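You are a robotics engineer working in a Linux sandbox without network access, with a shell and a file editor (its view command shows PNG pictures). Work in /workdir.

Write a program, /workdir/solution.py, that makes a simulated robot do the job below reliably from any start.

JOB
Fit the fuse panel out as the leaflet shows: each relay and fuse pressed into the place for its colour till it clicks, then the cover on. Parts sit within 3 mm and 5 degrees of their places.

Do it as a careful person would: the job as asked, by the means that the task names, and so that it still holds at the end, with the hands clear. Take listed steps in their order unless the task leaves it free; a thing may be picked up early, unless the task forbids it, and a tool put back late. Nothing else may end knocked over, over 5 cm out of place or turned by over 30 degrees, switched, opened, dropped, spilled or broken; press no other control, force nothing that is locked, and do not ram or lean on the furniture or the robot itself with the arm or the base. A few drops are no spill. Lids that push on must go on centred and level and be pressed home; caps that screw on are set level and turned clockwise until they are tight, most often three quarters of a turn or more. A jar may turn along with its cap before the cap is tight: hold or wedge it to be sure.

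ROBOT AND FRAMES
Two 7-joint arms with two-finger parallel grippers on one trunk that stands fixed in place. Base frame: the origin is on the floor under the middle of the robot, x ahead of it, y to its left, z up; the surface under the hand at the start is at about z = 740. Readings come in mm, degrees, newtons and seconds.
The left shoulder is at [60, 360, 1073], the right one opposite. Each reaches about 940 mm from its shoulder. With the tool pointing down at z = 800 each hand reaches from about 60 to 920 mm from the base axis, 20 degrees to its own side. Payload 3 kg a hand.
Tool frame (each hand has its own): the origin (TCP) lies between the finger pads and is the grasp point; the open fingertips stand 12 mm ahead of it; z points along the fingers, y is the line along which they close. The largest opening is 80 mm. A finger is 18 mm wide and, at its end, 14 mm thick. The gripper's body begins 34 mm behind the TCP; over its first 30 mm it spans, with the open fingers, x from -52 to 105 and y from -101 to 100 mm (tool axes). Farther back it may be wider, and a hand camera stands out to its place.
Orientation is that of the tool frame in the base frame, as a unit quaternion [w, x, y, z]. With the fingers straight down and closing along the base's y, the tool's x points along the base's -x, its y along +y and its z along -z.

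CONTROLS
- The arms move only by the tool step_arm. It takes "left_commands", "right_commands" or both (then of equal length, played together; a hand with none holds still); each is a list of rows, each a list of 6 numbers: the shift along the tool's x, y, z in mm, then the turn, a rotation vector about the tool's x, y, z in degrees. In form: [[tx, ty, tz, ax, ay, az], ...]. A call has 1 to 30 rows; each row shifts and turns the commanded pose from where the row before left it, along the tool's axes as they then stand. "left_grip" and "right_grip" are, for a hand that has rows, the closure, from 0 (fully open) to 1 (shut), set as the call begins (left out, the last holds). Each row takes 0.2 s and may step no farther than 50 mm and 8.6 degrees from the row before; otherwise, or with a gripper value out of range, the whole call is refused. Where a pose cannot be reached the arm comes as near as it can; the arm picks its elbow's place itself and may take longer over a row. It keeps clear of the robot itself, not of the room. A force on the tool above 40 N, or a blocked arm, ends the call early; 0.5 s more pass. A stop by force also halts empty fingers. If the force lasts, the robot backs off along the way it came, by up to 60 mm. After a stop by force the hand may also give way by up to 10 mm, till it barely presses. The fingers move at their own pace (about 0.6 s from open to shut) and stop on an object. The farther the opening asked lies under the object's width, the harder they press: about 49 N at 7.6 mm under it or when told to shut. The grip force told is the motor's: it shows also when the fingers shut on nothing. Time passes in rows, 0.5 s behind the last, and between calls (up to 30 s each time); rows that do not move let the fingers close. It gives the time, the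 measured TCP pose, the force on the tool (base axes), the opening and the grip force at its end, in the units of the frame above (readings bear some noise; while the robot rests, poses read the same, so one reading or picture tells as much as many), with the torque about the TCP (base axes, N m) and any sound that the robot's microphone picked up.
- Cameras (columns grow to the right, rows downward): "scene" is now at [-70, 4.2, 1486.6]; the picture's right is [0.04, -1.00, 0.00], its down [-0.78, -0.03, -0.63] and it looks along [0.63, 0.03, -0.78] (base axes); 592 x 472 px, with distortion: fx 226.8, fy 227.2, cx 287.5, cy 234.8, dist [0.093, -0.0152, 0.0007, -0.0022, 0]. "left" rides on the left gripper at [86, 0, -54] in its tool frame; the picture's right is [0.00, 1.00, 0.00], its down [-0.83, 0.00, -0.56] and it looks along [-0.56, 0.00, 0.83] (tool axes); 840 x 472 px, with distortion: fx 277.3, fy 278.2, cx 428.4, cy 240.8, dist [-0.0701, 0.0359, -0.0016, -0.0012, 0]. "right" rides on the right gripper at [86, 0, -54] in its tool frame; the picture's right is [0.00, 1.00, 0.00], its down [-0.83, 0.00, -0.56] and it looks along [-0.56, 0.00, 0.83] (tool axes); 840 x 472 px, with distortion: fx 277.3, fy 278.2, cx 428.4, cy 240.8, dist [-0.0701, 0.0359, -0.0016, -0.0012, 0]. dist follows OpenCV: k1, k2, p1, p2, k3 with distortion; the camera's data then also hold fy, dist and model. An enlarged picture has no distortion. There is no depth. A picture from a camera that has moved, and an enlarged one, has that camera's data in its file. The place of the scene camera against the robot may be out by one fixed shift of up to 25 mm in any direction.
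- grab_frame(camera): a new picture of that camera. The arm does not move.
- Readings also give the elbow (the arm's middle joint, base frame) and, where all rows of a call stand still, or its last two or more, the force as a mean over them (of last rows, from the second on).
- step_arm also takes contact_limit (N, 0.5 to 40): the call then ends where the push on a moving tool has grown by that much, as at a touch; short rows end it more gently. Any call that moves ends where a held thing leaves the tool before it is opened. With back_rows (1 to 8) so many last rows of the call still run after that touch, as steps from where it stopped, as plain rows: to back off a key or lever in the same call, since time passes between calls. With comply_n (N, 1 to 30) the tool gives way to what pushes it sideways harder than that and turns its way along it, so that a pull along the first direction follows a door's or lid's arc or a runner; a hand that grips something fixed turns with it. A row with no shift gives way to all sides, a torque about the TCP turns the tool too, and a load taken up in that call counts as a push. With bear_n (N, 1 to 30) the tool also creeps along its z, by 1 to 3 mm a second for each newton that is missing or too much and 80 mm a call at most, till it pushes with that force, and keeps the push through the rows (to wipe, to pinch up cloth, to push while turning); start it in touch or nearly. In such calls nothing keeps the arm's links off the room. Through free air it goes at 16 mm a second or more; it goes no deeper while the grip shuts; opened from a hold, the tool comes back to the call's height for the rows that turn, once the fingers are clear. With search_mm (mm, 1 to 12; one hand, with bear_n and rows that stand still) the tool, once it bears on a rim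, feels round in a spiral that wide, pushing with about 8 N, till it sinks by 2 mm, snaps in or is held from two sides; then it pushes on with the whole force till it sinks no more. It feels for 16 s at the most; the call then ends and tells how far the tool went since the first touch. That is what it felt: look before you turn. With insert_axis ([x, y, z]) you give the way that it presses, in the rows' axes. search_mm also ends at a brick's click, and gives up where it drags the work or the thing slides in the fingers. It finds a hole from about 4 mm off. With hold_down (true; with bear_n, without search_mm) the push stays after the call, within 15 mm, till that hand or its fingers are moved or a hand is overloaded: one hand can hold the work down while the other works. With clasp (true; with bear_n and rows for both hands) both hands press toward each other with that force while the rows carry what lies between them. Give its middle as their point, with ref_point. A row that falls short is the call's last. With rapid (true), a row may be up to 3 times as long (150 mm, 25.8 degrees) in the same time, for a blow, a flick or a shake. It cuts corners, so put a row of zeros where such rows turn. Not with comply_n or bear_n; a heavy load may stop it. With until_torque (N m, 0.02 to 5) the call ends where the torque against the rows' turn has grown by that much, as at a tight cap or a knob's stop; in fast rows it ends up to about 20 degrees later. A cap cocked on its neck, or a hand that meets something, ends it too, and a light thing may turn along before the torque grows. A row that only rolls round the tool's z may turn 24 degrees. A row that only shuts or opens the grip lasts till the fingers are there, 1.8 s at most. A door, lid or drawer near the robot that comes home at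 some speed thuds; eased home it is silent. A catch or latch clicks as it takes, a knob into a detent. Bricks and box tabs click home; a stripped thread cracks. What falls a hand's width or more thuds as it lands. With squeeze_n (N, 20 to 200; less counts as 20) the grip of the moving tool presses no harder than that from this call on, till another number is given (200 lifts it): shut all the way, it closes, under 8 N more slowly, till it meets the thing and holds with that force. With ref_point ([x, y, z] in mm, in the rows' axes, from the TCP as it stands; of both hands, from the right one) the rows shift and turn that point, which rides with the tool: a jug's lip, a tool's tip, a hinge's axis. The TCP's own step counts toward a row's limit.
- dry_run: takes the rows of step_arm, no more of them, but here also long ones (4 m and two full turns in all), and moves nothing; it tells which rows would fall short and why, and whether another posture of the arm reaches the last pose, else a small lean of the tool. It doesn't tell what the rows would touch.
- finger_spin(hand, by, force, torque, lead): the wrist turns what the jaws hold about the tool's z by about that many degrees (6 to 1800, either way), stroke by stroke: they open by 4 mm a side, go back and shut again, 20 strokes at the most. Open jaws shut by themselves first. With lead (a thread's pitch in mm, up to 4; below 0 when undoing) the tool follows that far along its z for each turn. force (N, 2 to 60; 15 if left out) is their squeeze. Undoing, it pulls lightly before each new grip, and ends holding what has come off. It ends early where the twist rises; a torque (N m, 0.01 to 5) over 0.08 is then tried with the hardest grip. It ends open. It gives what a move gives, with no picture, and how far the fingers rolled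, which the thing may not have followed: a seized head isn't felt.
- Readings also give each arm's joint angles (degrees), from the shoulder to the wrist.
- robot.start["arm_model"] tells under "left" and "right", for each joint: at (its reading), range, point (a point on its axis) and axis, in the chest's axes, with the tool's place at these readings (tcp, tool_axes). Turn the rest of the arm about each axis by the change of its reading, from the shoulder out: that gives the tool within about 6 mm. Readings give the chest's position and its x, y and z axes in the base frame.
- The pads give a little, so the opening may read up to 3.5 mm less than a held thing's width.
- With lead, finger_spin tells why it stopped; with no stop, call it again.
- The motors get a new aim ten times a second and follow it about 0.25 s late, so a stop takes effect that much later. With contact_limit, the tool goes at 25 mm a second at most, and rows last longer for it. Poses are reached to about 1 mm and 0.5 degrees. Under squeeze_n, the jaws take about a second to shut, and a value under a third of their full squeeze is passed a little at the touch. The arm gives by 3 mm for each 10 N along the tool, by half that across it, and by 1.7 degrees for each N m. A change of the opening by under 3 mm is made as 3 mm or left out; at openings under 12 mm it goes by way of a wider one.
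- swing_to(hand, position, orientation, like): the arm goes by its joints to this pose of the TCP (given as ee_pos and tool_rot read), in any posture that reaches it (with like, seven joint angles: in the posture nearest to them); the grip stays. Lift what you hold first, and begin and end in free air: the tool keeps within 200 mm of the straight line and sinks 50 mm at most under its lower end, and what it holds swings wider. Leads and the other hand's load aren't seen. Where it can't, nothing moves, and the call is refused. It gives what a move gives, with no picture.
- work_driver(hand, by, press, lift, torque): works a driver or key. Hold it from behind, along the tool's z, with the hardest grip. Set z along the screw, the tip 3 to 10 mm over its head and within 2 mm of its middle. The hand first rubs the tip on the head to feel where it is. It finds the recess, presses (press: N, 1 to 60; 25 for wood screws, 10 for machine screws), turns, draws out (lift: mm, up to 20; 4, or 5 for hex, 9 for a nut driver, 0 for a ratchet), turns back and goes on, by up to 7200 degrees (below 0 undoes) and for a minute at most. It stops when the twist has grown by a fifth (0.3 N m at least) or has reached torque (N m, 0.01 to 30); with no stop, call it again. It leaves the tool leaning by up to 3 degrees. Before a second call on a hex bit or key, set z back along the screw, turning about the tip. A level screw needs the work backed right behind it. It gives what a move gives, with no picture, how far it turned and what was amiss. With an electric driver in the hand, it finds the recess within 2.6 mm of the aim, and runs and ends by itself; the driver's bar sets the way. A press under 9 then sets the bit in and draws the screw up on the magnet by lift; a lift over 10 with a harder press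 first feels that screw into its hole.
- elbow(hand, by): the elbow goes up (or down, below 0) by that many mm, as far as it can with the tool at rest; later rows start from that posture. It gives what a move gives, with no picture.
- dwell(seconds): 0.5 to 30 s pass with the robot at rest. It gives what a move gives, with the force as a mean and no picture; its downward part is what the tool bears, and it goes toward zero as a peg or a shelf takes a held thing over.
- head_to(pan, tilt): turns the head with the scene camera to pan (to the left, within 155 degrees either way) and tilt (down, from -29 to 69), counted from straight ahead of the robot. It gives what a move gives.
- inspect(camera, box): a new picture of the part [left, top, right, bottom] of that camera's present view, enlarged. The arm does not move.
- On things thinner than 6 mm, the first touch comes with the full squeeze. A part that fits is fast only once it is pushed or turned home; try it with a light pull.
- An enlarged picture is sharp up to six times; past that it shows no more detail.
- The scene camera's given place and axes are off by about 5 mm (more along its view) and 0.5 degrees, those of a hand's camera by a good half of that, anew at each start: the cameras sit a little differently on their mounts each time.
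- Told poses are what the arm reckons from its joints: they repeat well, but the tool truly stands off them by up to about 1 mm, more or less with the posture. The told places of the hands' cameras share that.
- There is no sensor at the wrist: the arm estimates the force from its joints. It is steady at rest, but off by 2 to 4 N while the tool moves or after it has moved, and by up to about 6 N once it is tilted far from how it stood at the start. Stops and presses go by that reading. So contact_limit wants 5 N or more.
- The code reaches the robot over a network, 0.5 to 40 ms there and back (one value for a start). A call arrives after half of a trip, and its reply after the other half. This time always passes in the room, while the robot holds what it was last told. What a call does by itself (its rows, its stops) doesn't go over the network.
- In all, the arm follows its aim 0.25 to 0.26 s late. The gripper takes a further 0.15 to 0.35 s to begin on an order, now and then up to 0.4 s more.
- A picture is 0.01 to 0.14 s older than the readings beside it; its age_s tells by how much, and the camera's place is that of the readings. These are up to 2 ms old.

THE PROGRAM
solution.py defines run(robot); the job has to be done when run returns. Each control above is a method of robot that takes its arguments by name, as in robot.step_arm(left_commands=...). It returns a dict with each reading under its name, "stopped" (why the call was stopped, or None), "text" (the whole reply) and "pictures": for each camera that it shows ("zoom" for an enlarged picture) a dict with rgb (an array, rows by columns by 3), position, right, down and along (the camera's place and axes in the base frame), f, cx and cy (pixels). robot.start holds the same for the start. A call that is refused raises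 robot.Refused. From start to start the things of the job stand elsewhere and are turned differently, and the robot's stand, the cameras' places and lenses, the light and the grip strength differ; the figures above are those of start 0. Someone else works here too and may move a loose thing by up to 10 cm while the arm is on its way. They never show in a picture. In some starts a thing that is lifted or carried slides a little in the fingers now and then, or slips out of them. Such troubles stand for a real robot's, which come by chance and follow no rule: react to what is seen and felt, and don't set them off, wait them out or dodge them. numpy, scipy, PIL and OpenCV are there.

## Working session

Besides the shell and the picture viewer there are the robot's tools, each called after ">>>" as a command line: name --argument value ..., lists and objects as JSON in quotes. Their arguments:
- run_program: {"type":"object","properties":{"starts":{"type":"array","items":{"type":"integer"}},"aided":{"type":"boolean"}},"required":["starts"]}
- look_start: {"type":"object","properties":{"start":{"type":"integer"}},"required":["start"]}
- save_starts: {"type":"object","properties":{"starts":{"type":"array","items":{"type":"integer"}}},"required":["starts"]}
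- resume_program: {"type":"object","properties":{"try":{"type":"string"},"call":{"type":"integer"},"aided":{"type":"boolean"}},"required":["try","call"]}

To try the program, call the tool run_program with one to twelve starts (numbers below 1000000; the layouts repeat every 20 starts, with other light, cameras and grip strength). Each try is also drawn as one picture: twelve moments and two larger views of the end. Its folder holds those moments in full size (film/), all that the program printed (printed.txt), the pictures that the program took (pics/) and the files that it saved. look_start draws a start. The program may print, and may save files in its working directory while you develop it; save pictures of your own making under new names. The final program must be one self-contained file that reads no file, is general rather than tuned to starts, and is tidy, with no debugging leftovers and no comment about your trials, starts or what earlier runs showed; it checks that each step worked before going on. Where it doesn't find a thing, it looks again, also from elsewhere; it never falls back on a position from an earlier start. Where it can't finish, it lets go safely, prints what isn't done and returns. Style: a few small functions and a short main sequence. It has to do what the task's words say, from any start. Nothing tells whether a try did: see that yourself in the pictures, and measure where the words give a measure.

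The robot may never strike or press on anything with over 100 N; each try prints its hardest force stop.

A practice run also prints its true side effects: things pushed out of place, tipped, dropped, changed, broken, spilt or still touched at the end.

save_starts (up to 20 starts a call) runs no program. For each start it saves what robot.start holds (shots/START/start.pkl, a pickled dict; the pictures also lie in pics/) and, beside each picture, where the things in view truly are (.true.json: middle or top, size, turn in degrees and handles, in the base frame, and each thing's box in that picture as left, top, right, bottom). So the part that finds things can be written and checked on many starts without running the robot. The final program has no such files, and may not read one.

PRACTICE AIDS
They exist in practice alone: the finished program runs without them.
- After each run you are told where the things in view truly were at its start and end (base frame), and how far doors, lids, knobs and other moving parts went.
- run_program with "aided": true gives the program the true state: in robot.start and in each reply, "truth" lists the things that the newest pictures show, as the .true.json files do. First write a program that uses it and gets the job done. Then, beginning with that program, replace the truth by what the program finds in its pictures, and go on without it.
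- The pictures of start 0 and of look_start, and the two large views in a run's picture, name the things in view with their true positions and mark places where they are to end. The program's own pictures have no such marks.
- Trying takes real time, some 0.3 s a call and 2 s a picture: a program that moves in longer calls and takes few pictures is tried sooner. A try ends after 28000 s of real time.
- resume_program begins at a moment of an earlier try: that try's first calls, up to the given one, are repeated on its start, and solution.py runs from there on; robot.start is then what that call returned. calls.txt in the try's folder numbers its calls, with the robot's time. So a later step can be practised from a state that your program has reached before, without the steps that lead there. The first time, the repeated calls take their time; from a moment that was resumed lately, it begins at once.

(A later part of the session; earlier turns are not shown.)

View /workdir/runs/035_start100/film.png

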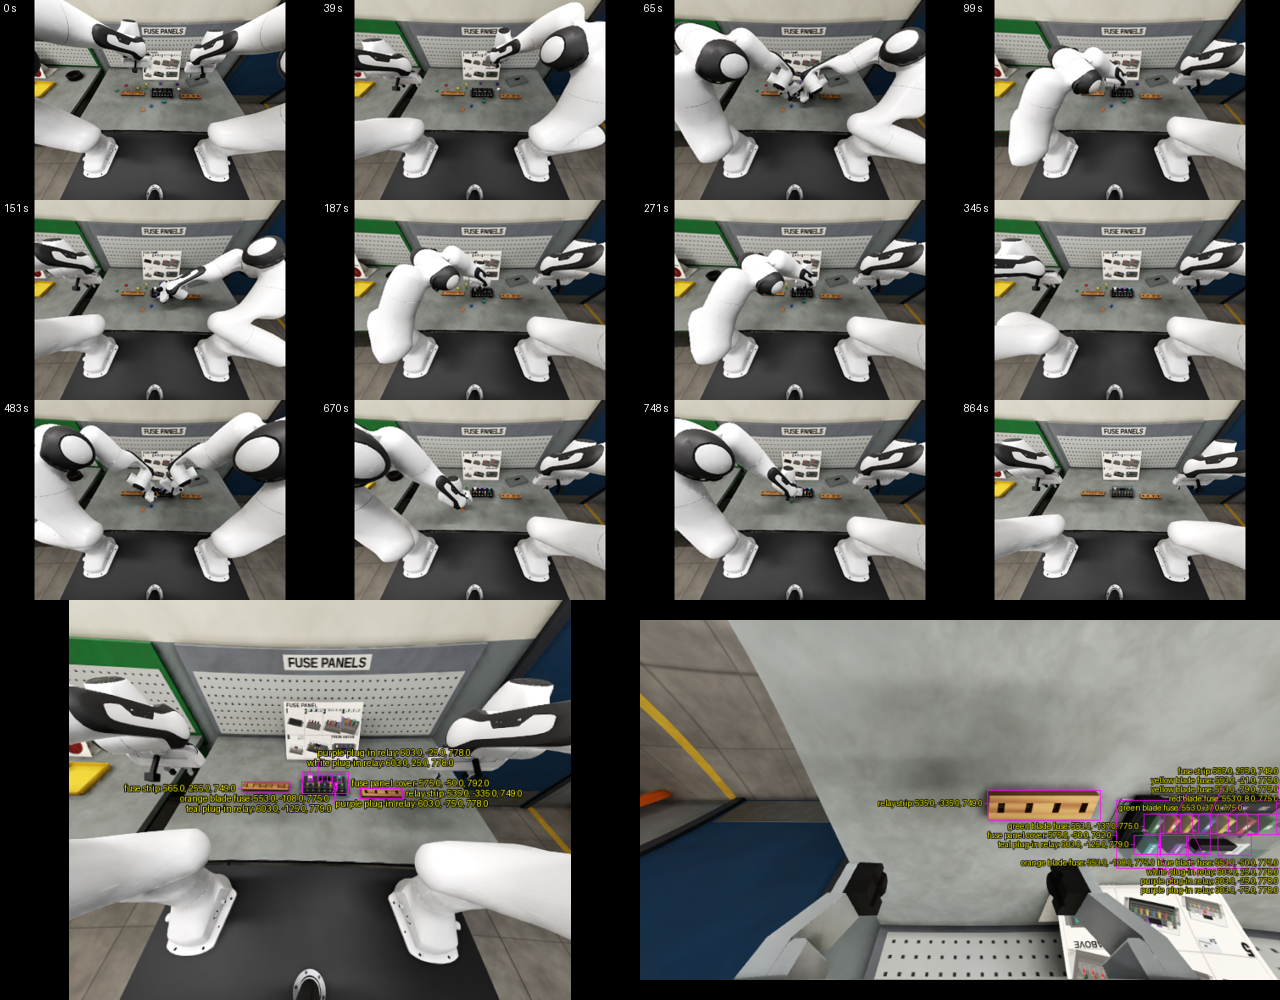

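>>> run_program --starts '[110,111,112,113,114,115,116,117,118,119]' --aided false

```text
start 110: the program ran to its end; ended at 933 s after 652 calls; force stops 0; side effects: none; picture: runs/036_start110/film.png
truly, at the start (base frame, mm): fuse panel cover middle [728.0, -285.0, 768.0], turned -42.0 degrees; green blade fuse middle [399.0, 116.0, 744.0], turned -42.0 degrees; red blade fuse middle [704.0, 166.0, 744.0], turned 127.0 degrees; yellow blade fuse middle [389.0, 249.0, 744.0], turned 139.0 degrees; blue blade fuse middle [713.0, 328.0, 744.0], turned -77.0 degrees; yellow blade fuse middle [554.0, 217.0, 744.0], turned -70.0 degrees; orange blade fuse middle [411.0, 384.0, 744.0], turned 28.0 degrees; green blade fuse middle [634.0, 228.0, 744.0], turned 111.0 degrees; white plug-in relay middle [435.0, -303.0, 751.0], turned -147.0 degrees; purple plug-in relay middle [374.0, -72.0, 751.0], turned -139.0 degrees; purple plug-in relay middle [712.0, -14.0, 751.0], turned -138.0 degrees; teal plug-in relay middle [447.0, 14.0, 751.0], turned 83.0 degrees; fuse strip middle [565.0, 355.0, 749.0], turned -90.0 degrees; relay strip middle [535.0, -235.0, 749.0], turned -90.0 degrees
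truly, at the end (base frame, mm): fuse panel cover middle [575.0, 50.0, 792.0], turned -90.0 degrees; green blade fuse middle [553.0, -37.0, 775.0], turned 90.0 degrees; red blade fuse middle [553.0, 108.0, 775.0], turned 90.0 degrees; yellow blade fuse middle [553.0, 79.0, 775.0], turned 90.0 degrees; blue blade fuse middle [553.0, 50.0, 775.0], turned 90.0 degrees; yellow blade fuse middle [553.0, 21.0, 775.0], turned 90.0 degrees; orange blade fuse middle [553.0, -8.0, 775.0], turned 90.0 degrees; green blade fuse middle [553.0, 137.0, 775.0], turned 90.0 degrees; white plug-in relay middle [603.0, 125.0, 778.0], turned -90.0 degrees; purple plug-in relay middle [603.0, 25.0, 778.0], turned -90.0 degrees; purple plug-in relay middle [603.0, 75.0, 778.0], turned -90.0 degrees; teal plug-in relay middle [603.0, -25.0, 779.0], turned 90.0 degrees; fuse strip middle [565.0, 355.0, 749.0], turned -90.0 degrees; relay strip middle [535.0, -235.0, 749.0], turned -90.0 degrees
Setback: the green fuse is not where it was.

start 111: the program ran to its end; ended at 978 s after 653 calls; force stops 0; side effects: none; picture: runs/036_start111/film.png
truly, at the start (base frame, mm): fuse panel cover middle [664.0, -377.0, 768.0], turned -91.0 degrees; green blade fuse middle [616.0, 128.0, 744.0], turned -173.0 degrees; red blade fuse middle [688.0, 137.0, 744.0], turned 107.0 degrees; yellow blade fuse middle [425.0, 78.0, 744.0], turned -88.0 degrees; blue blade fuse middle [337.0, 142.0, 744.0], turned -143.0 degrees; yellow blade fuse middle [375.0, -16.0, 744.0], turned -79.0 degrees; orange blade fuse middle [690.0, 287.0, 744.0], turned -152.0 degrees; green blade fuse middle [687.0, 230.0, 744.0], turned -160.0 degrees; white plug-in relay middle [446.0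, 5.0, 751.0], turned 4.0 degrees; purple plug-in relay middle [450.0, -143.0, 751.0], turned 180.0 degrees; purple plug-in relay middle [541.0, -192.0, 754.0], turned -72.0 degrees; teal plug-in relay middle [696.0, -104.0, 751.0], turned -16.0 degrees; relay strip middle [535.0, -335.0, 749.0], turned -90.0 degrees; fuse strip middle [565.0, 255.0, 749.0], turned -90.0 degrees; leaflet middle [849.0, -29.0, 873.0], turned -88.0 degrees
truly, at the end (base frame, mm): fuse panel cover middle [575.0, -50.0, 792.0], turned -90.0 degrees; green blade fuse middle [553.0, 37.0, 775.0], turned 90.0 degrees; red blade fuse middle [553.0, 8.0, 775.0], turned 90.0 degrees; yellow blade fuse middle [553.0, -79.0, 775.0], turned -90.0 degrees; blue blade fuse middle [553.0, -50.0, 775.0], turned 90.0 degrees; yellow blade fuse middle [553.0, -21.0, 776.0], turned -90.0 degrees; orange blade fuse middle [553.0, -108.0, 775.0], turned 90.0 degrees; green blade fuse middle [553.0, -137.0, 775.0], turned 90.0 degrees; white plug-in relay middle [603.0, 25.0, 778.0], turned 90.0 degrees; purple plug-in relay middle [603.0, -25.0, 778.0], turned -90.0 degrees; purple plug-in relay middle [603.0, -75.0, 778.0], turned -90.0 degrees; teal plug-in relay middle [603.0, -125.0, 778.0], turned -90.0 degrees; relay strip middle [535.0, -335.0, 749.0], turned -90.0 degrees; fuse strip middle [565.0, 255.0, 749.0], turned -90.0 degrees
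Setback: the right arm was stopped: stopped in row 4 (right hand): the held thing left the tool; the commanded pose is now the measured one.
Setback: the right arm was stopped: stopped in row 7 (right hand): the held thing left the tool; the commanded pose is now the measured one.

start 112: the program ran to its end; ended at 957 s after 615 calls; force stops 0; side effects: none; picture: runs/036_start112/film.png
truly, at the start (base frame, mm): fuse panel cover middle [739.0, -351.0, 768.0], turned -89.0 degrees; green blade fuse middle [693.0, 373.0, 744.0], turned -171.0 degrees; red blade fuse middle [711.0, 211.0, 744.0], turned -86.0 degrees; yellow blade fuse middle [423.0, 103.0, 744.0], turned -172.0 degrees; blue blade fuse middle [464.0, 47.0, 744.0], turned 81.0 degrees; yellow blade fuse middle [511.0, 367.0, 744.0], turned -43.0 degrees; orange blade fuse middle [428.0, 182.0, 744.0], turned 91.0 degrees; green blade fuse middle [674.0, 95.0, 744.0], turned 143.0 degrees; white plug-in relay middle [714.0, -103.0, 751.0], turned -89.0 degrees; purple plug-in relay middle [385.0, -333.0, 751.0], turned 56.0 degrees; purple plug-in relay middle [425.0, -83.0, 751.0], turned 48.0 degrees; teal plug-in relay middle [735.0, -205.0, 751.0], turned -175.0 degrees; fuse strip middle [554.0, 249.0, 749.0], turned -90.0 degrees; relay strip middle [535.0, -335.0, 749.0], turned -90.0 degrees; leaflet middle [894.0, -3.0, 873.0], turned -91.0 degrees
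truly, at the end (base frame, mm): fuse panel cover middle [575.0, -50.0, 792.0], turned -90.0 degrees; green blade fuse middle [553.0, 37.0, 775.0], turned 90.0 degrees; red blade fuse middle [553.0, 8.0, 775.0], turned 90.0 degrees; yellow blade fuse middle [553.0, -21.0, 775.0], turned 90.0 degrees; blue blade fuse middle [553.0, -50.0, 775.0], turned 90.0 degrees; yellow blade fuse middle [553.0, -79.0, 775.0], turned 90.0 degrees; orange blade fuse middle [553.0, -108.0, 775.0], turned 90.0 degrees; green blade fuse middle [553.0, -137.0, 775.0], turned 90.0 degrees; white plug-in relay middle [603.0, 25.0, 778.0], turned -90.0 degrees; purple plug-in relay middle [603.0, -25.0, 778.0], turned 90.0 degrees; purple plug-in relay middle [603.0, -75.0, 778.0], turned -90.0 degrees; teal plug-in relay middle [603.0, -125.0, 778.0], turned -90.0 degrees; relay strip middle [535.0, -335.0, 749.0], turned -90.0 degrees; fuse strip middle [554.0, 249.0, 749.0], turned -90.0 degrees

start 113: the program ran to its end; ended at 968 s after 630 calls; force stops 0; side effects: none; picture: runs/036_start113/film.png
truly, at the start (base frame, mm): fuse panel cover middle [777.0, -424.0, 768.0], turned 12.0 degrees; green blade fuse middle [790.0, -23.0, 744.0], turned 143.0 degrees; red blade fuse middle [444.0, 125.0, 744.0], turned -114.0 degrees; yellow blade fuse middle [490.0, 209.0, 744.0], turned -36.0 degrees; blue blade fuse middle [673.0, 455.0, 744.0], turned 77.0 degrees; yellow blade fuse middle [641.0, 83.0, 748.0], turned 81.0 degrees; orange blade fuse middle [743.0, -108.0, 744.0], turned -24.0 degrees; green blade fuse middle [718.0, 294.0, 744.0], turned 141.0 degrees; white plug-in relay middle [800.0, -177.0, 751.0], turned -49.0 degrees; purple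 plug-in relay middle [426.0, -444.0, 751.0], turned -5.0 degrees; purple plug-in relay middle [447.0, -215.0, 751.0], turned 86.0 degrees; teal plug-in relay middle [759.0, -255.0, 751.0], turned 103.0 degrees; relay strip middle [585.0, -335.0, 749.0], turned -90.0 degrees; fuse strip middle [615.0, 255.0, 749.0], turned -90.0 degrees
truly, at the end (base frame, mm): fuse panel cover middle [625.0, -50.0, 792.0], turned 90.0 degrees; green blade fuse middle [603.0, 37.0, 775.0], turned 90.0 degrees; red blade fuse middle [603.0, 8.0, 775.0], turned 90.0 degrees; yellow blade fuse middle [603.0, -79.0, 775.0], turned 90.0 degrees; blue blade fuse middle [603.0, -50.0, 775.0], turned 90.0 degrees; yellow blade fuse middle [602.0, -21.0, 775.0], turned 90.0 degrees; orange blade fuse middle [603.0, -108.0, 775.0], turned -90.0 degrees; green blade fuse middle [603.0, -137.0, 775.0], turned 90.0 degrees; white plug-in relay middle [653.0, 25.0, 779.0], turned -90.0 degrees; purple plug-in relay middle [653.0, -75.0, 779.0], turned -90.0 degrees; purple plug-in relay middle [653.0, -25.0, 779.0], turned 90.0 degrees; teal plug-in relay middle [653.0, -125.0, 778.0], turned -90.0 degrees; relay strip middle [585.0, -335.0, 749.0], turned -90.0 degrees; fuse strip middle [615.0, 255.0, 749.0], turned -90.0 degrees
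Setback: the left arm was stopped: stopped in row 9 (left hand): the held thing left the tool; the commanded pose is now the measured one.

start 114: the program ran to its end; ended at 1003 s after 645 calls; force stops 0; side effects: none; picture: runs/036_start114/film.png
truly, at the start (base frame, mm): fuse panel cover middle [714.0, -238.0, 768.0], turned 95.0 degrees; green blade fuse middle [691.0, 241.0, 744.0], turned -22.0 degrees; red blade fuse middle [491.0, 549.0, 744.0], turned 117.0 degrees; yellow blade fuse middle [649.0, 110.0, 744.0], turned -94.0 degrees; blue blade fuse middle [360.0, 209.0, 744.0], turned 108.0 degrees; yellow blade fuse middle [467.0, 328.0, 744.0], turned 120.0 degrees; orange blade fuse middle [710.0, 36.0, 744.0], turned 107.0 degrees; green blade fuse middle [442.0, 49.0, 744.0], turned -88.0 degrees; white plug-in relay middle [658.0, -35.0, 751.0], turned 173.0 degrees; purple plug-in relay middle [571.0, -320.0, 751.0], turned -65.0 degrees; purple plug-in relay middle [412.0, 140.0, 751.0], turned 48.0 degrees; teal plug-in relay middle [704.0, 138.0, 751.0], turned 140.0 degrees; relay strip middle [535.0, -185.0, 749.0], turned -90.0 degrees; leaflet middle [856.0, 140.0, 873.0], turned -87.0 degrees; fuse strip middle [565.0, 405.0, 749.0], turned -90.0 degrees
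truly, at the end (base frame, mm): fuse panel cover middle [575.0, 99.0, 792.0], turned 90.0 degrees; green blade fuse middle [553.0, 13.0, 775.0], turned -90.0 degrees; red blade fuse middle [553.0, 158.0, 775.0], turned 90.0 degrees; yellow blade fuse middle [553.0, 71.0, 775.0], turned 90.0 degrees; blue blade fuse middle [553.0, 100.0, 775.0], turned 90.0 degrees; yellow blade fuse middle [553.0, 129.0, 775.0], turned 90.0 degrees; orange blade fuse middle [553.0, 42.0, 775.0], turned 90.0 degrees; green blade fuse middle [553.0, 187.0, 775.0], turned -90.0 degrees; white plug-in relay middle [603.0, 175.0, 778.0], turned -90.0 degrees; purple plug-in relay middle [603.0, 125.0, 778.0], turned -90.0 degrees; purple plug-in relay middle [603.0, 75.0, 778.0], turned 90.0 degrees; teal plug-in relay middle [603.0, 25.0, 778.0], turned 90.0 degrees; fuse strip middle [565.0, 405.0, 749.0], turned -90.0 degrees; relay strip middle [535.0, -185.0, 749.0], turned -90.0 degrees
Setback: the left arm was stopped: stopped in row 11 (left hand): the held thing left the tool; the commanded pose is now the measured one.
Setback: no orange part could be taken up.

start 115: the program ran to its end; ended at 961 s after 631 calls; force stops 0; side effects: none; picture: runs/036_start115/film.png
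truly, at the start (base frame, mm): fuse panel cover middle [863.0, -382.0, 768.0], turned 24.0 degrees; green blade fuse middle [771.0, 256.0, 744.0], turned 98.0 degrees; red blade fuse middle [598.0, 109.0, 744.0], turned 171.0 degrees; yellow blade fuse middle [780.0, -50.0, 744.0], turned 108.0 degrees; blue blade fuse middle [527.0, 179.0, 744.0], turned -121.0 degrees; yellow blade fuse middle [435.0, 11.0, 744.0], turned -105.0 degrees; orange blade fuse middle [587.0, 418.0, 744.0], turned 161.0 degrees; green blade fuse middle [545.0, 281.0, 744.0], turned -46.0 degrees; white plug-in relay middle [494.0, -426.0, 751.0], turned -113.0 degrees; purple plug-in relay middle [508.0, -109.0, 751.0], turned -153.0 degrees; purple plug-in relay middle [581.0, -472.0, 751.0], turned 5.0 degrees; teal plug-in relay middle [422.0, -227.0, 751.0], turned 22.0 degrees; fuse strip middle [665.0, 255.0, 749.0], turned -90.0 degrees; relay strip middle [635.0, -335.0, 749.0], turned -90.0 degrees
truly, at the end (base frame, mm): fuse panel cover middle [675.0, -50.0, 792.0], turned 90.0 degrees; green blade fuse middle [653.0, -137.0, 775.0], turned 90.0 degrees; red blade fuse middle [653.0, 8.0, 775.0], turned 90.0 degrees; yellow blade fuse middle [653.0, -79.0, 775.0], turned -90.0 degrees; blue blade fuse middle [653.0, -50.0, 775.0], turned 90.0 degrees; yellow blade fuse middle [653.0, -21.0, 775.0], turned -90.0 degrees; orange blade fuse middle [653.0, -108.0, 775.0], turned 90.0 degrees; green blade fuse middle [653.0, 37.0, 775.0], turned 90.0 degrees; white plug-in relay middle [703.0, 25.0, 779.0], turned -90.0 degrees; purple plug-in relay middle [703.0, -25.0, 778.0], turned -90.0 degrees; purple plug-in relay middle [703.0, -75.0, 778.0], turned -90.0 degrees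; teal plug-in relay middle [703.0, -125.0, 779.0], turned 90.0 degrees; relay strip middle [635.0, -335.0, 749.0], turned -90.0 degrees; fuse strip middle [665.0, 255.0, 749.0], turned -90.0 degrees
Setback: the fingers closed on 0.0 mm instead of 28 mm.

start 116: the program ran to its end; ended at 952 s after 626 calls; force stops 1, the hardest at 42 N; side effects: none; picture: runs/036_start116/film.png
truly, at the start (base frame, mm): fuse panel cover middle [727.0, -343.0, 768.0], turned -113.0 degrees; green blade fuse middle [492.0, 16.0, 744.0], turned 100.0 degrees; red blade fuse middle [427.0, 97.0, 744.0], turned 30.0 degrees; yellow blade fuse middle [486.0, 149.0, 744.0], turned 37.0 degrees; blue blade fuse middle [441.0, -79.0, 744.0], turned 116.0 degrees; yellow blade fuse middle [617.0, 435.0, 744.0], turned 173.0 degrees; orange blade fuse middle [678.0, 303.0, 744.0], turned -46.0 degrees; green blade fuse middle [650.0, 225.0, 744.0], turned -142.0 degrees; white plug-in relay middle [586.0, -287.0, 751.0], turned -178.0 degrees; purple plug-in relay middle [457.0, -172.0, 751.0], turned 15.0 degrees; purple plug-in relay middle [679.0, 30.0, 751.0], turned -179.0 degrees; teal plug-in relay middle [416.0, -429.0, 751.0], turned 78.0 degrees; fuse strip middle [565.0, 255.0, 749.0], turned -90.0 degrees; relay strip middle [535.0, -335.0, 749.0], turned -90.0 degrees; leaflet middle [840.0, 41.0, 873.0], turned -89.0 degrees
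truly, at the end (base frame, mm): fuse panel cover middle [575.0, -50.0, 792.0], turned -90.0 degrees; green blade fuse middle [553.0, -137.0, 775.0], turned 90.0 degrees; red blade fuse middle [553.0, 8.0, 775.0], turned 90.0 degrees; yellow blade fuse middle [553.0, -79.0, 775.0], turned 90.0 degrees; blue blade fuse middle [553.0, -50.0, 775.0], turned -90.0 degrees; yellow blade fuse middle [553.0, -21.0, 775.0], turned 90.0 degrees; orange blade fuse middle [553.0, -108.0, 775.0], turned 90.0 degrees; green blade fuse middle [553.0, 37.0, 775.0], turned 90.0 degrees; white plug-in relay middle [602.0, 25.0, 778.0], turned -90.0 degrees; purple plug-in relay middle [603.0, -75.0, 778.0], turned -90.0 degrees; purple plug-in relay middle [603.0, -25.0, 778.0], turned 90.0 degrees; teal plug-in relay middle [603.0, -125.0, 778.0], turned -90.0 degrees; relay strip middle [535.0, -335.0, 749.0], turned -90.0 degrees; fuse strip middle [565.0, 255.0, 749.0], turned -90.0 degrees
Setback: it found no way there; nothing moved.

start 117: the program ran to its end; ended at 895 s after 605 calls; force stops 0; side effects: none; picture: runs/036_start117/film.png
truly, at the start (base frame, mm): fuse panel cover middle [728.0, -393.0, 768.0], turned -86.0 degrees; green blade fuse middle [467.0, 71.0, 744.0], turned -150.0 degrees; red blade fuse middle [750.0, -47.0, 744.0], turned -93.0 degrees; yellow blade fuse middle [763.0, -112.0, 744.0], turned 174.0 degrees; blue blade fuse middle [477.0, -1.0, 744.0], turned -160.0 degrees; yellow blade fuse middle [709.0, 107.0, 744.0], turned 85.0 degrees; orange blade fuse middle [673.0, 381.0, 744.0], turned 50.0 degrees; green blade fuse middle [797.0, 200.0, 744.0], turned -142.0 degrees; white plug-in relay middle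 [631.0, -428.0, 751.0], turned -105.0 degrees; purple plug-in relay middle [483.0, -513.0, 751.0], turned -107.0 degrees; purple plug-in relay middle [754.0, -183.0, 751.0], turned 117.0 degrees; teal plug-in relay middle [471.0, -78.0, 751.0], turned -52.0 degrees; fuse strip middle [615.0, 205.0, 749.0], turned -90.0 degrees; relay strip middle [585.0, -385.0, 749.0], turned -90.0 degrees
truly, at the end (base frame, mm): fuse panel cover middle [625.0, -100.0, 792.0], turned -90.0 degrees; green blade fuse middle [603.0, -13.0, 775.0], turned 90.0 degrees; red blade fuse middle [603.0, -42.0, 775.0], turned -90.0 degrees; yellow blade fuse middle [603.0, -129.0, 775.0], turned -90.0 degrees; blue blade fuse middle [603.0, -100.0, 775.0], turned -90.0 degrees; yellow blade fuse middle [603.0, -71.0, 776.0], turned 90.0 degrees; orange blade fuse middle [603.0, -158.0, 775.0], turned 90.0 degrees; green blade fuse middle [603.0, -187.0, 775.0], turned 90.0 degrees; white plug-in relay middle [653.0, -25.0, 778.0], turned -90.0 degrees; purple plug-in relay middle [653.0, -125.0, 778.0], turned -90.0 degrees; purple plug-in relay middle [653.0, -75.0, 778.0], turned -90.0 degrees; teal plug-in relay middle [653.0, -175.0, 779.0], turned 90.0 degrees; relay strip middle [585.0, -385.0, 749.0], turned -90.0 degrees; fuse strip middle [615.0, 205.0, 749.0], turned -90.0 degrees

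start 118: the program ran to its end; ended at 942 s after 624 calls; force stops 0; side effects: none; picture: runs/036_start118/film.png
truly, at the start (base frame, mm): fuse panel cover middle [811.0, -332.0, 768.0], turned -84.0 degrees; green blade fuse middle [814.0, 336.0, 744.0], turned 142.0 degrees; red blade fuse middle [706.0, 443.0, 744.0], turned 86.0 degrees; yellow blade fuse middle [547.0, 17.0, 744.0], turned 162.0 degrees; blue blade fuse middle [637.0, 31.0, 744.0], turned -14.0 degrees; yellow blade fuse middle [735.0, 117.0, 744.0], turned 104.0 degrees; orange blade fuse middle [881.0, 208.0, 744.0], turned -126.0 degrees; green blade fuse middle [607.0, 123.0, 744.0], turned -45.0 degrees; white plug-in relay middle [599.0, -324.0, 751.0], turned -74.0 degrees; purple plug-in relay middle [597.0, -169.0, 751.0], turned -47.0 degrees; purple plug-in relay middle [613.0, -387.0, 751.0], turned 104.0 degrees; teal plug-in relay middle [588.0, -74.0, 751.0], turned 81.0 degrees; relay strip middle [685.0, -335.0, 749.0], turned -90.0 degrees; fuse strip middle [715.0, 255.0, 749.0], turned -90.0 degrees
truly, at the end (base frame, mm): fuse panel cover middle [725.0, -50.0, 792.0], turned -90.0 degrees; green blade fuse middle [703.0, 37.0, 775.0], turned 90.0 degrees; red blade fuse middle [703.0, 8.0, 775.0], turned 90.0 degrees; yellow blade fuse middle [703.0, -21.0, 775.0], turned 90.0 degrees; blue blade fuse middle [703.0, -50.0, 775.0], turned -90.0 degrees; yellow blade fuse middle [703.0, -79.0, 775.0], turned 90.0 degrees; orange blade fuse middle [703.0, -108.0, 775.0], turned 90.0 degrees; green blade fuse middle [703.0, -137.0, 775.0], turned 90.0 degrees; white plug-in relay middle [753.0, 25.0, 778.0], turned -90.0 degrees;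 purple plug-in relay middle [753.0, -75.0, 778.0], turned 90.0 degrees; purple plug-in relay middle [753.0, -25.0, 778.0], turned 90.0 degrees; teal plug-in relay middle [753.0, -125.0, 779.0], turned 90.0 degrees; relay strip middle [685.0, -335.0, 749.0], turned -90.0 degrees

start 119: the program ran to its end; ended at 1060 s after 690 calls; force stops 1, the hardest at 43 N; side effects: none; picture: runs/036_start119/film.png
truly, at the start (base frame, mm): fuse panel cover middle [881.0, -333.0, 768.0], turned -94.0 degrees; green blade fuse middle [806.0, 144.0, 744.0], turned -30.0 degrees; red blade fuse middle [593.0, 309.0, 744.0], turned -165.0 degrees; yellow blade fuse middle [719.0, 323.0, 744.0], turned -171.0 degrees; blue blade fuse middle [798.0, 228.0, 744.0], turned -146.0 degrees; yellow blade fuse middle [647.0, 464.0, 744.0], turned 28.0 degrees; orange blade fuse middle [560.0, 154.0, 744.0], turned -20.0 degrees; green blade fuse middle [651.0, 381.0, 744.0], turned 161.0 degrees; white plug-in relay middle [591.0, 7.0, 751.0], turned 135.0 degrees; purple plug-in relay middle [740.0, -143.0, 751.0], turned -30.0 degrees; purple plug-in relay middle [835.0, -131.0, 751.0], turned -53.0 degrees; teal plug-in relay middle [480.0, -88.0, 751.0], turned -144.0 degrees; fuse strip middle [766.0, 395.0, 749.0], turned -86.0 degrees; relay strip middle [685.0, -235.0, 749.0], turned -90.0 degrees; leaflet middle [987.0, 137.0, 873.0], turned -102.0 degrees
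truly, at the end (base frame, mm): fuse panel cover middle [725.0, 50.0, 792.0], turned -90.0 degrees; green blade fuse middle [703.0, -37.0, 775.0], turned 90.0 degrees; red blade fuse middle [703.0, 108.0, 775.0], turned -90.0 degrees; yellow blade fuse middle [703.0, 21.0, 775.0], turned 90.0 degrees; blue blade fuse middle [703.0, 50.0, 775.0], turned 90.0 degrees; yellow blade fuse middle [703.0, 79.0, 775.0], turned 90.0 degrees; orange blade fuse middle [703.0, -8.0, 775.0], turned 90.0 degrees; green blade fuse middle [703.0, 137.0, 775.0], turned -90.0 degrees; white plug-in relay middle [753.0, 125.0, 779.0], turned -90.0 degrees; purple plug-in relay middle [753.0, 25.0, 778.0], turned -90.0 degrees; purple plug-in relay middle [753.0, 75.0, 779.0], turned -90.0 degrees; teal plug-in relay middle [753.0, -25.0, 778.0], turned 90.0 degrees
Setback: the fingers closed on 0.0 mm instead of 28 mm.
Setback: the left arm was stopped: stopped in row 29 (left hand): the held thing left the tool; the commanded pose is now the measured one.
```

```bash
cd /workdir && cp solution.py old/solution_036_plain.py && cp -r src old/src_036 && cat z_dev.txt && ./build dev
```

```text
# ================= DEV ONLY
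import pickle as _pk, traceback as _tb, time as _time
np.set_printoptions(precision=2, suppress=True, linewidth=200)
_LOG = open('log.txt', 'w')
def _log(*a): print(*a, file=_LOG); _LOG.flush()
_print = print
def print(*a, **k):
    _print(*a, **k)
    if 'file' not in k: _print('##', *a, file=_LOG)
class _Robot:
    def __init__(s, r): s._r, s.n, s.start, s.Refused, s.last, s.pics = r, 0, r.start, r.Refused, r.start, {}
    def __getattr__(s, name):
        def call(**k):
            r = getattr(s._r, name)(**k); s.n += 1
            h = 'left' if 'left_commands' in k or k.get('hand') == 'left' or k.get('camera') == 'left' else 'right'
            opts = {a: (len(b) if a.endswith('commands') else round(b, 2) if isinstance(b, float) else b) for a, b in k.items() if a not in ('like', 'orientation')}
            if h + '_ee_pos' in r:
                s.last = r
                ex = [l for l in r['text'].split('\n') if l and not l.startswith(('left', 'right', 'chest', 'head', 'clock', 'truth'))]
                _log(s.n, 't%.0f' % r['clock'], name[:5], *[f'{a.replace("_commands","")}={b}' for a, b in opts.items()], '->', r[h + '_ee_pos'], 'F', r[h + '_wrist_force'], 'gap', r[h + '_finger_gap'], 'q', np.round(r[h + '_joint angles']).astype(int).tolist(), r['stopped'] or '', ex or '')
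            else:
                _log(s.n, name, opts, r['text'][:300] if name == 'dry_run' else '')
            return r
        return call
_VIEWS = []
def _wrap(name, show):
    f = globals()[name]
    def g(*a, **k):
        t = _time.process_time(); r = f(*a, **k); _log('   >', name, show(r, *a), '%.1fs' % (_time.process_time() - t)); return r
    globals()[name] = g
_wrap('best_of', lambda r, fits, least: ' '.join('%.2f/%d' % (f.score, f.evidence) for f in sorted(fits, key=lambda f: -f.evidence)[:6]) + ' ' + str(None if r is None else place_of(r)))
_best_of = best_of
def best_of(fits, least): return _best_of(list(fits), least)
_wrap('choose_grasp', lambda r, *a: r and '%s %s cost %.1f w %.1f op %.1f %s lean %.0f' % (r.purpose, r.arm.name, r.cost, r.width, r.opening, place_of(r.pose), np.degrees(np.arccos(min(1, -r.pose[2, 2])))))
_wrap('find_parts', lambda r, *a: ' '.join('%s%s' % (p.colour, place_of(p.pose).round()) for p in r))
_wrap('calibrated_camera', lambda r, *a: None if r is None else (place_of(r), rotation_of(inv(CAMERA) @ r)))
_picture = Arm.picture
def _pic(self, target, radius):
    p = _picture(self, target, radius)
    _VIEWS.append(dict(n=self.robot.n, hand=self.name, tool=self.pose, camera=self.camera, gap=self.gap, f=p['f'], cx=p['cx'], cy=p['cy'], target=target))
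    return p
Arm.picture = _pic
_run = run
def run(robot):
    try: _run(_Robot(robot))
    except Exception: print(_tb.format_exc())
    _pk.dump(_VIEWS, open('views.pkl', 'wb'))
_wrap('sight_cover', lambda r, arms, scene: 'check %s %.1f' % (place_of(r) - place_of(scene.cover_seat), angle(r, scene.cover_seat)))
_wrap('fit_held', lambda r, views, shape, e: None if r is None else '%s %s' % (place_of(r) - place_of(e), rotation_of(r @ inv(e))))
_wrap('press_home', lambda r, arm, foot, seat, mouth: '%s %s F %s' % (r, apply(arm.pose, foot) - seat, arm.force))
1480 solution.py
```

>>> run_program --starts '[100,116,119]' --aided false

```text
start 100: the program ran to its end; ended at 926 s after 590 calls; force stops 0; side effects: none; picture: runs/037_start100/film.png
truly, at the start (base frame, mm): fuse panel cover middle [759.0, -443.0, 768.0], turned 110.0 degrees; green blade fuse middle [605.0, 437.0, 744.0], turned 82.0 degrees; red blade fuse middle [690.0, 359.0, 744.0], turned 98.0 degrees; yellow blade fuse middle [717.0, 124.0, 744.0], turned -47.0 degrees; blue blade fuse middle [415.0, 58.0, 744.0], turned 68.0 degrees; yellow blade fuse middle [652.0, 212.0, 744.0], turned -32.0 degrees; orange blade fuse middle [373.0, 132.0, 744.0], turned 0.0 degrees; green blade fuse middle [655.0, 123.0, 744.0], turned -20.0 degrees; white plug-in relay middle [626.0, -230.0, 751.0], turned -137.0 degrees; purple plug-in relay middle [722.0, -223.0, 751.0], turned 46.0 degrees; purple plug-in relay middle [734.0, -35.0, 751.0], turned -8.0 degrees; teal plug-in relay middle [461.0, -69.0, 751.0], turned -120.0 degrees; relay strip middle [535.0, -335.0, 749.0], turned -90.0 degrees; fuse strip middle [565.0, 255.0, 749.0], turned -90.0 degrees
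truly, at the end (base frame, mm): fuse panel cover middle [575.0, -50.0, 792.0], turned 90.0 degrees; green blade fuse middle [553.0, 37.0, 775.0], turned 90.0 degrees; red blade fuse middle [553.0, 8.0, 775.0], turned 90.0 degrees; yellow blade fuse middle [553.0, -79.0, 775.0], turned 90.0 degrees; blue blade fuse middle [553.0, -50.0, 775.0], turned 90.0 degrees; yellow blade fuse middle [553.0, -21.0, 775.0], turned 90.0 degrees; orange blade fuse middle [553.0, -108.0, 775.0], turned 90.0 degrees; green blade fuse middle [553.0, -137.0, 775.0], turned 90.0 degrees; white plug-in relay middle [603.0, 25.0, 779.0], turned -90.0 degrees; purple plug-in relay middle [603.0, -25.0, 778.0], turned -90.0 degrees; purple plug-in relay middle [603.0, -75.0, 778.0], turned -90.0 degrees; teal plug-in relay middle [603.0, -125.0, 779.0], turned -90.0 degrees; relay strip middle [535.0, -335.0, 749.0], turned -90.0 degrees; fuse strip middle [565.0, 255.0, 749.0], turned -90.0 degrees
Setback: the teal relay is not where it was.

start 116: the program ran to its end; ended at 887 s after 607 calls; force stops 0; side effects: none; picture: runs/037_start116/film.png
truly, at the start (base frame, mm): fuse panel cover middle [727.0, -343.0, 768.0], turned -113.0 degrees; green blade fuse middle [492.0, 16.0, 744.0], turned 100.0 degrees; red blade fuse middle [427.0, 97.0, 744.0], turned 30.0 degrees; yellow blade fuse middle [486.0, 149.0, 744.0], turned 37.0 degrees; blue blade fuse middle [441.0, -79.0, 744.0], turned 116.0 degrees; yellow blade fuse middle [617.0, 435.0, 744.0], turned 173.0 degrees; orange blade fuse middle [678.0, 303.0, 744.0], turned -46.0 degrees; green blade fuse middle [650.0, 225.0, 744.0], turned -142.0 degrees; white plug-in relay middle [586.0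, -287.0, 751.0], turned -178.0 degrees; purple plug-in relay middle [457.0, -172.0, 751.0], turned 15.0 degrees; purple plug-in relay middle [679.0, 30.0, 751.0], turned -179.0 degrees; teal plug-in relay middle [416.0, -429.0, 751.0], turned 78.0 degrees; fuse strip middle [565.0, 255.0, 749.0], turned -90.0 degrees; relay strip middle [535.0, -335.0, 749.0], turned -90.0 degrees; leaflet middle [840.0, 41.0, 873.0], turned -89.0 degrees
truly, at the end (base frame, mm): fuse panel cover middle [575.0, -50.0, 792.0], turned -90.0 degrees; green blade fuse middle [553.0, 37.0, 775.0], turned 90.0 degrees; red blade fuse middle [553.0, 8.0, 775.0], turned 90.0 degrees; yellow blade fuse middle [553.0, -79.0, 775.0], turned 90.0 degrees; blue blade fuse middle [553.0, -50.0, 775.0], turned -90.0 degrees; yellow blade fuse middle [553.0, -21.0, 775.0], turned 90.0 degrees; orange blade fuse middle [553.0, -108.0, 775.0], turned 90.0 degrees; green blade fuse middle [553.0, -137.0, 775.0], turned 90.0 degrees; white plug-in relay middle [603.0, 25.0, 778.0], turned -90.0 degrees; purple plug-in relay middle [604.0, -25.0, 778.0], turned -90.0 degrees; purple plug-in relay middle [602.0, -75.0, 778.0], turned 90.0 degrees; teal plug-in relay middle [603.0, -125.0, 778.0], turned -90.0 degrees; relay strip middle [535.0, -335.0, 749.0], turned -90.0 degrees; fuse strip middle [565.0, 255.0, 749.0], turned -90.0 degrees
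Setback: the white relay is not where it was.

start 119: the program ran to its end; ended at 963 s after 636 calls; force stops 0; side effects: none; picture: runs/037_start119/film.png
truly, at the start (base frame, mm): fuse panel cover middle [881.0, -333.0, 768.0], turned -94.0 degrees; green blade fuse middle [806.0, 144.0, 744.0], turned -30.0 degrees; red blade fuse middle [593.0, 309.0, 744.0], turned -165.0 degrees; yellow blade fuse middle [719.0, 323.0, 744.0], turned -171.0 degrees; blue blade fuse middle [798.0, 228.0, 744.0], turned -146.0 degrees; yellow blade fuse middle [647.0, 464.0, 744.0], turned 28.0 degrees; orange blade fuse middle [560.0, 154.0, 744.0], turned -20.0 degrees; green blade fuse middle [651.0, 381.0, 744.0], turned 161.0 degrees; white plug-in relay middle [591.0, 7.0, 751.0], turned 135.0 degrees; purple plug-in relay middle [740.0, -143.0, 751.0], turned -30.0 degrees; purple plug-in relay middle [835.0, -131.0, 751.0], turned -53.0 degrees; teal plug-in relay middle [480.0, -88.0, 751.0], turned -144.0 degrees; fuse strip middle [766.0, 395.0, 749.0], turned -86.0 degrees; relay strip middle [685.0, -235.0, 749.0], turned -90.0 degrees; leaflet middle [987.0, 137.0, 873.0], turned -102.0 degrees
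truly, at the end (base frame, mm): fuse panel cover middle [725.0, 49.0, 792.0], turned -90.0 degrees; green blade fuse middle [703.0, -37.0, 775.0], turned 90.0 degrees; red blade fuse middle [703.0, 108.0, 775.0], turned -90.0 degrees; yellow blade fuse middle [703.0, 21.0, 775.0], turned 90.0 degrees; blue blade fuse middle [703.0, 50.0, 775.0], turned 90.0 degrees; yellow blade fuse middle [703.0, 79.0, 775.0], turned 90.0 degrees; orange blade fuse middle [703.0, -8.0, 775.0], turned 90.0 degrees; green blade fuse middle [703.0, 137.0, 775.0], turned -90.0 degrees; white plug-in relay middle [753.0, 125.0, 779.0], turned -90.0 degrees; purple plug-in relay middle [754.0, 25.0, 778.0], turned -90.0 degrees; purple plug-in relay middle [753.0, 75.0, 778.0], turned -90.0 degrees; teal plug-in relay middle [753.0, -25.0, 778.0], turned 90.0 degrees
```

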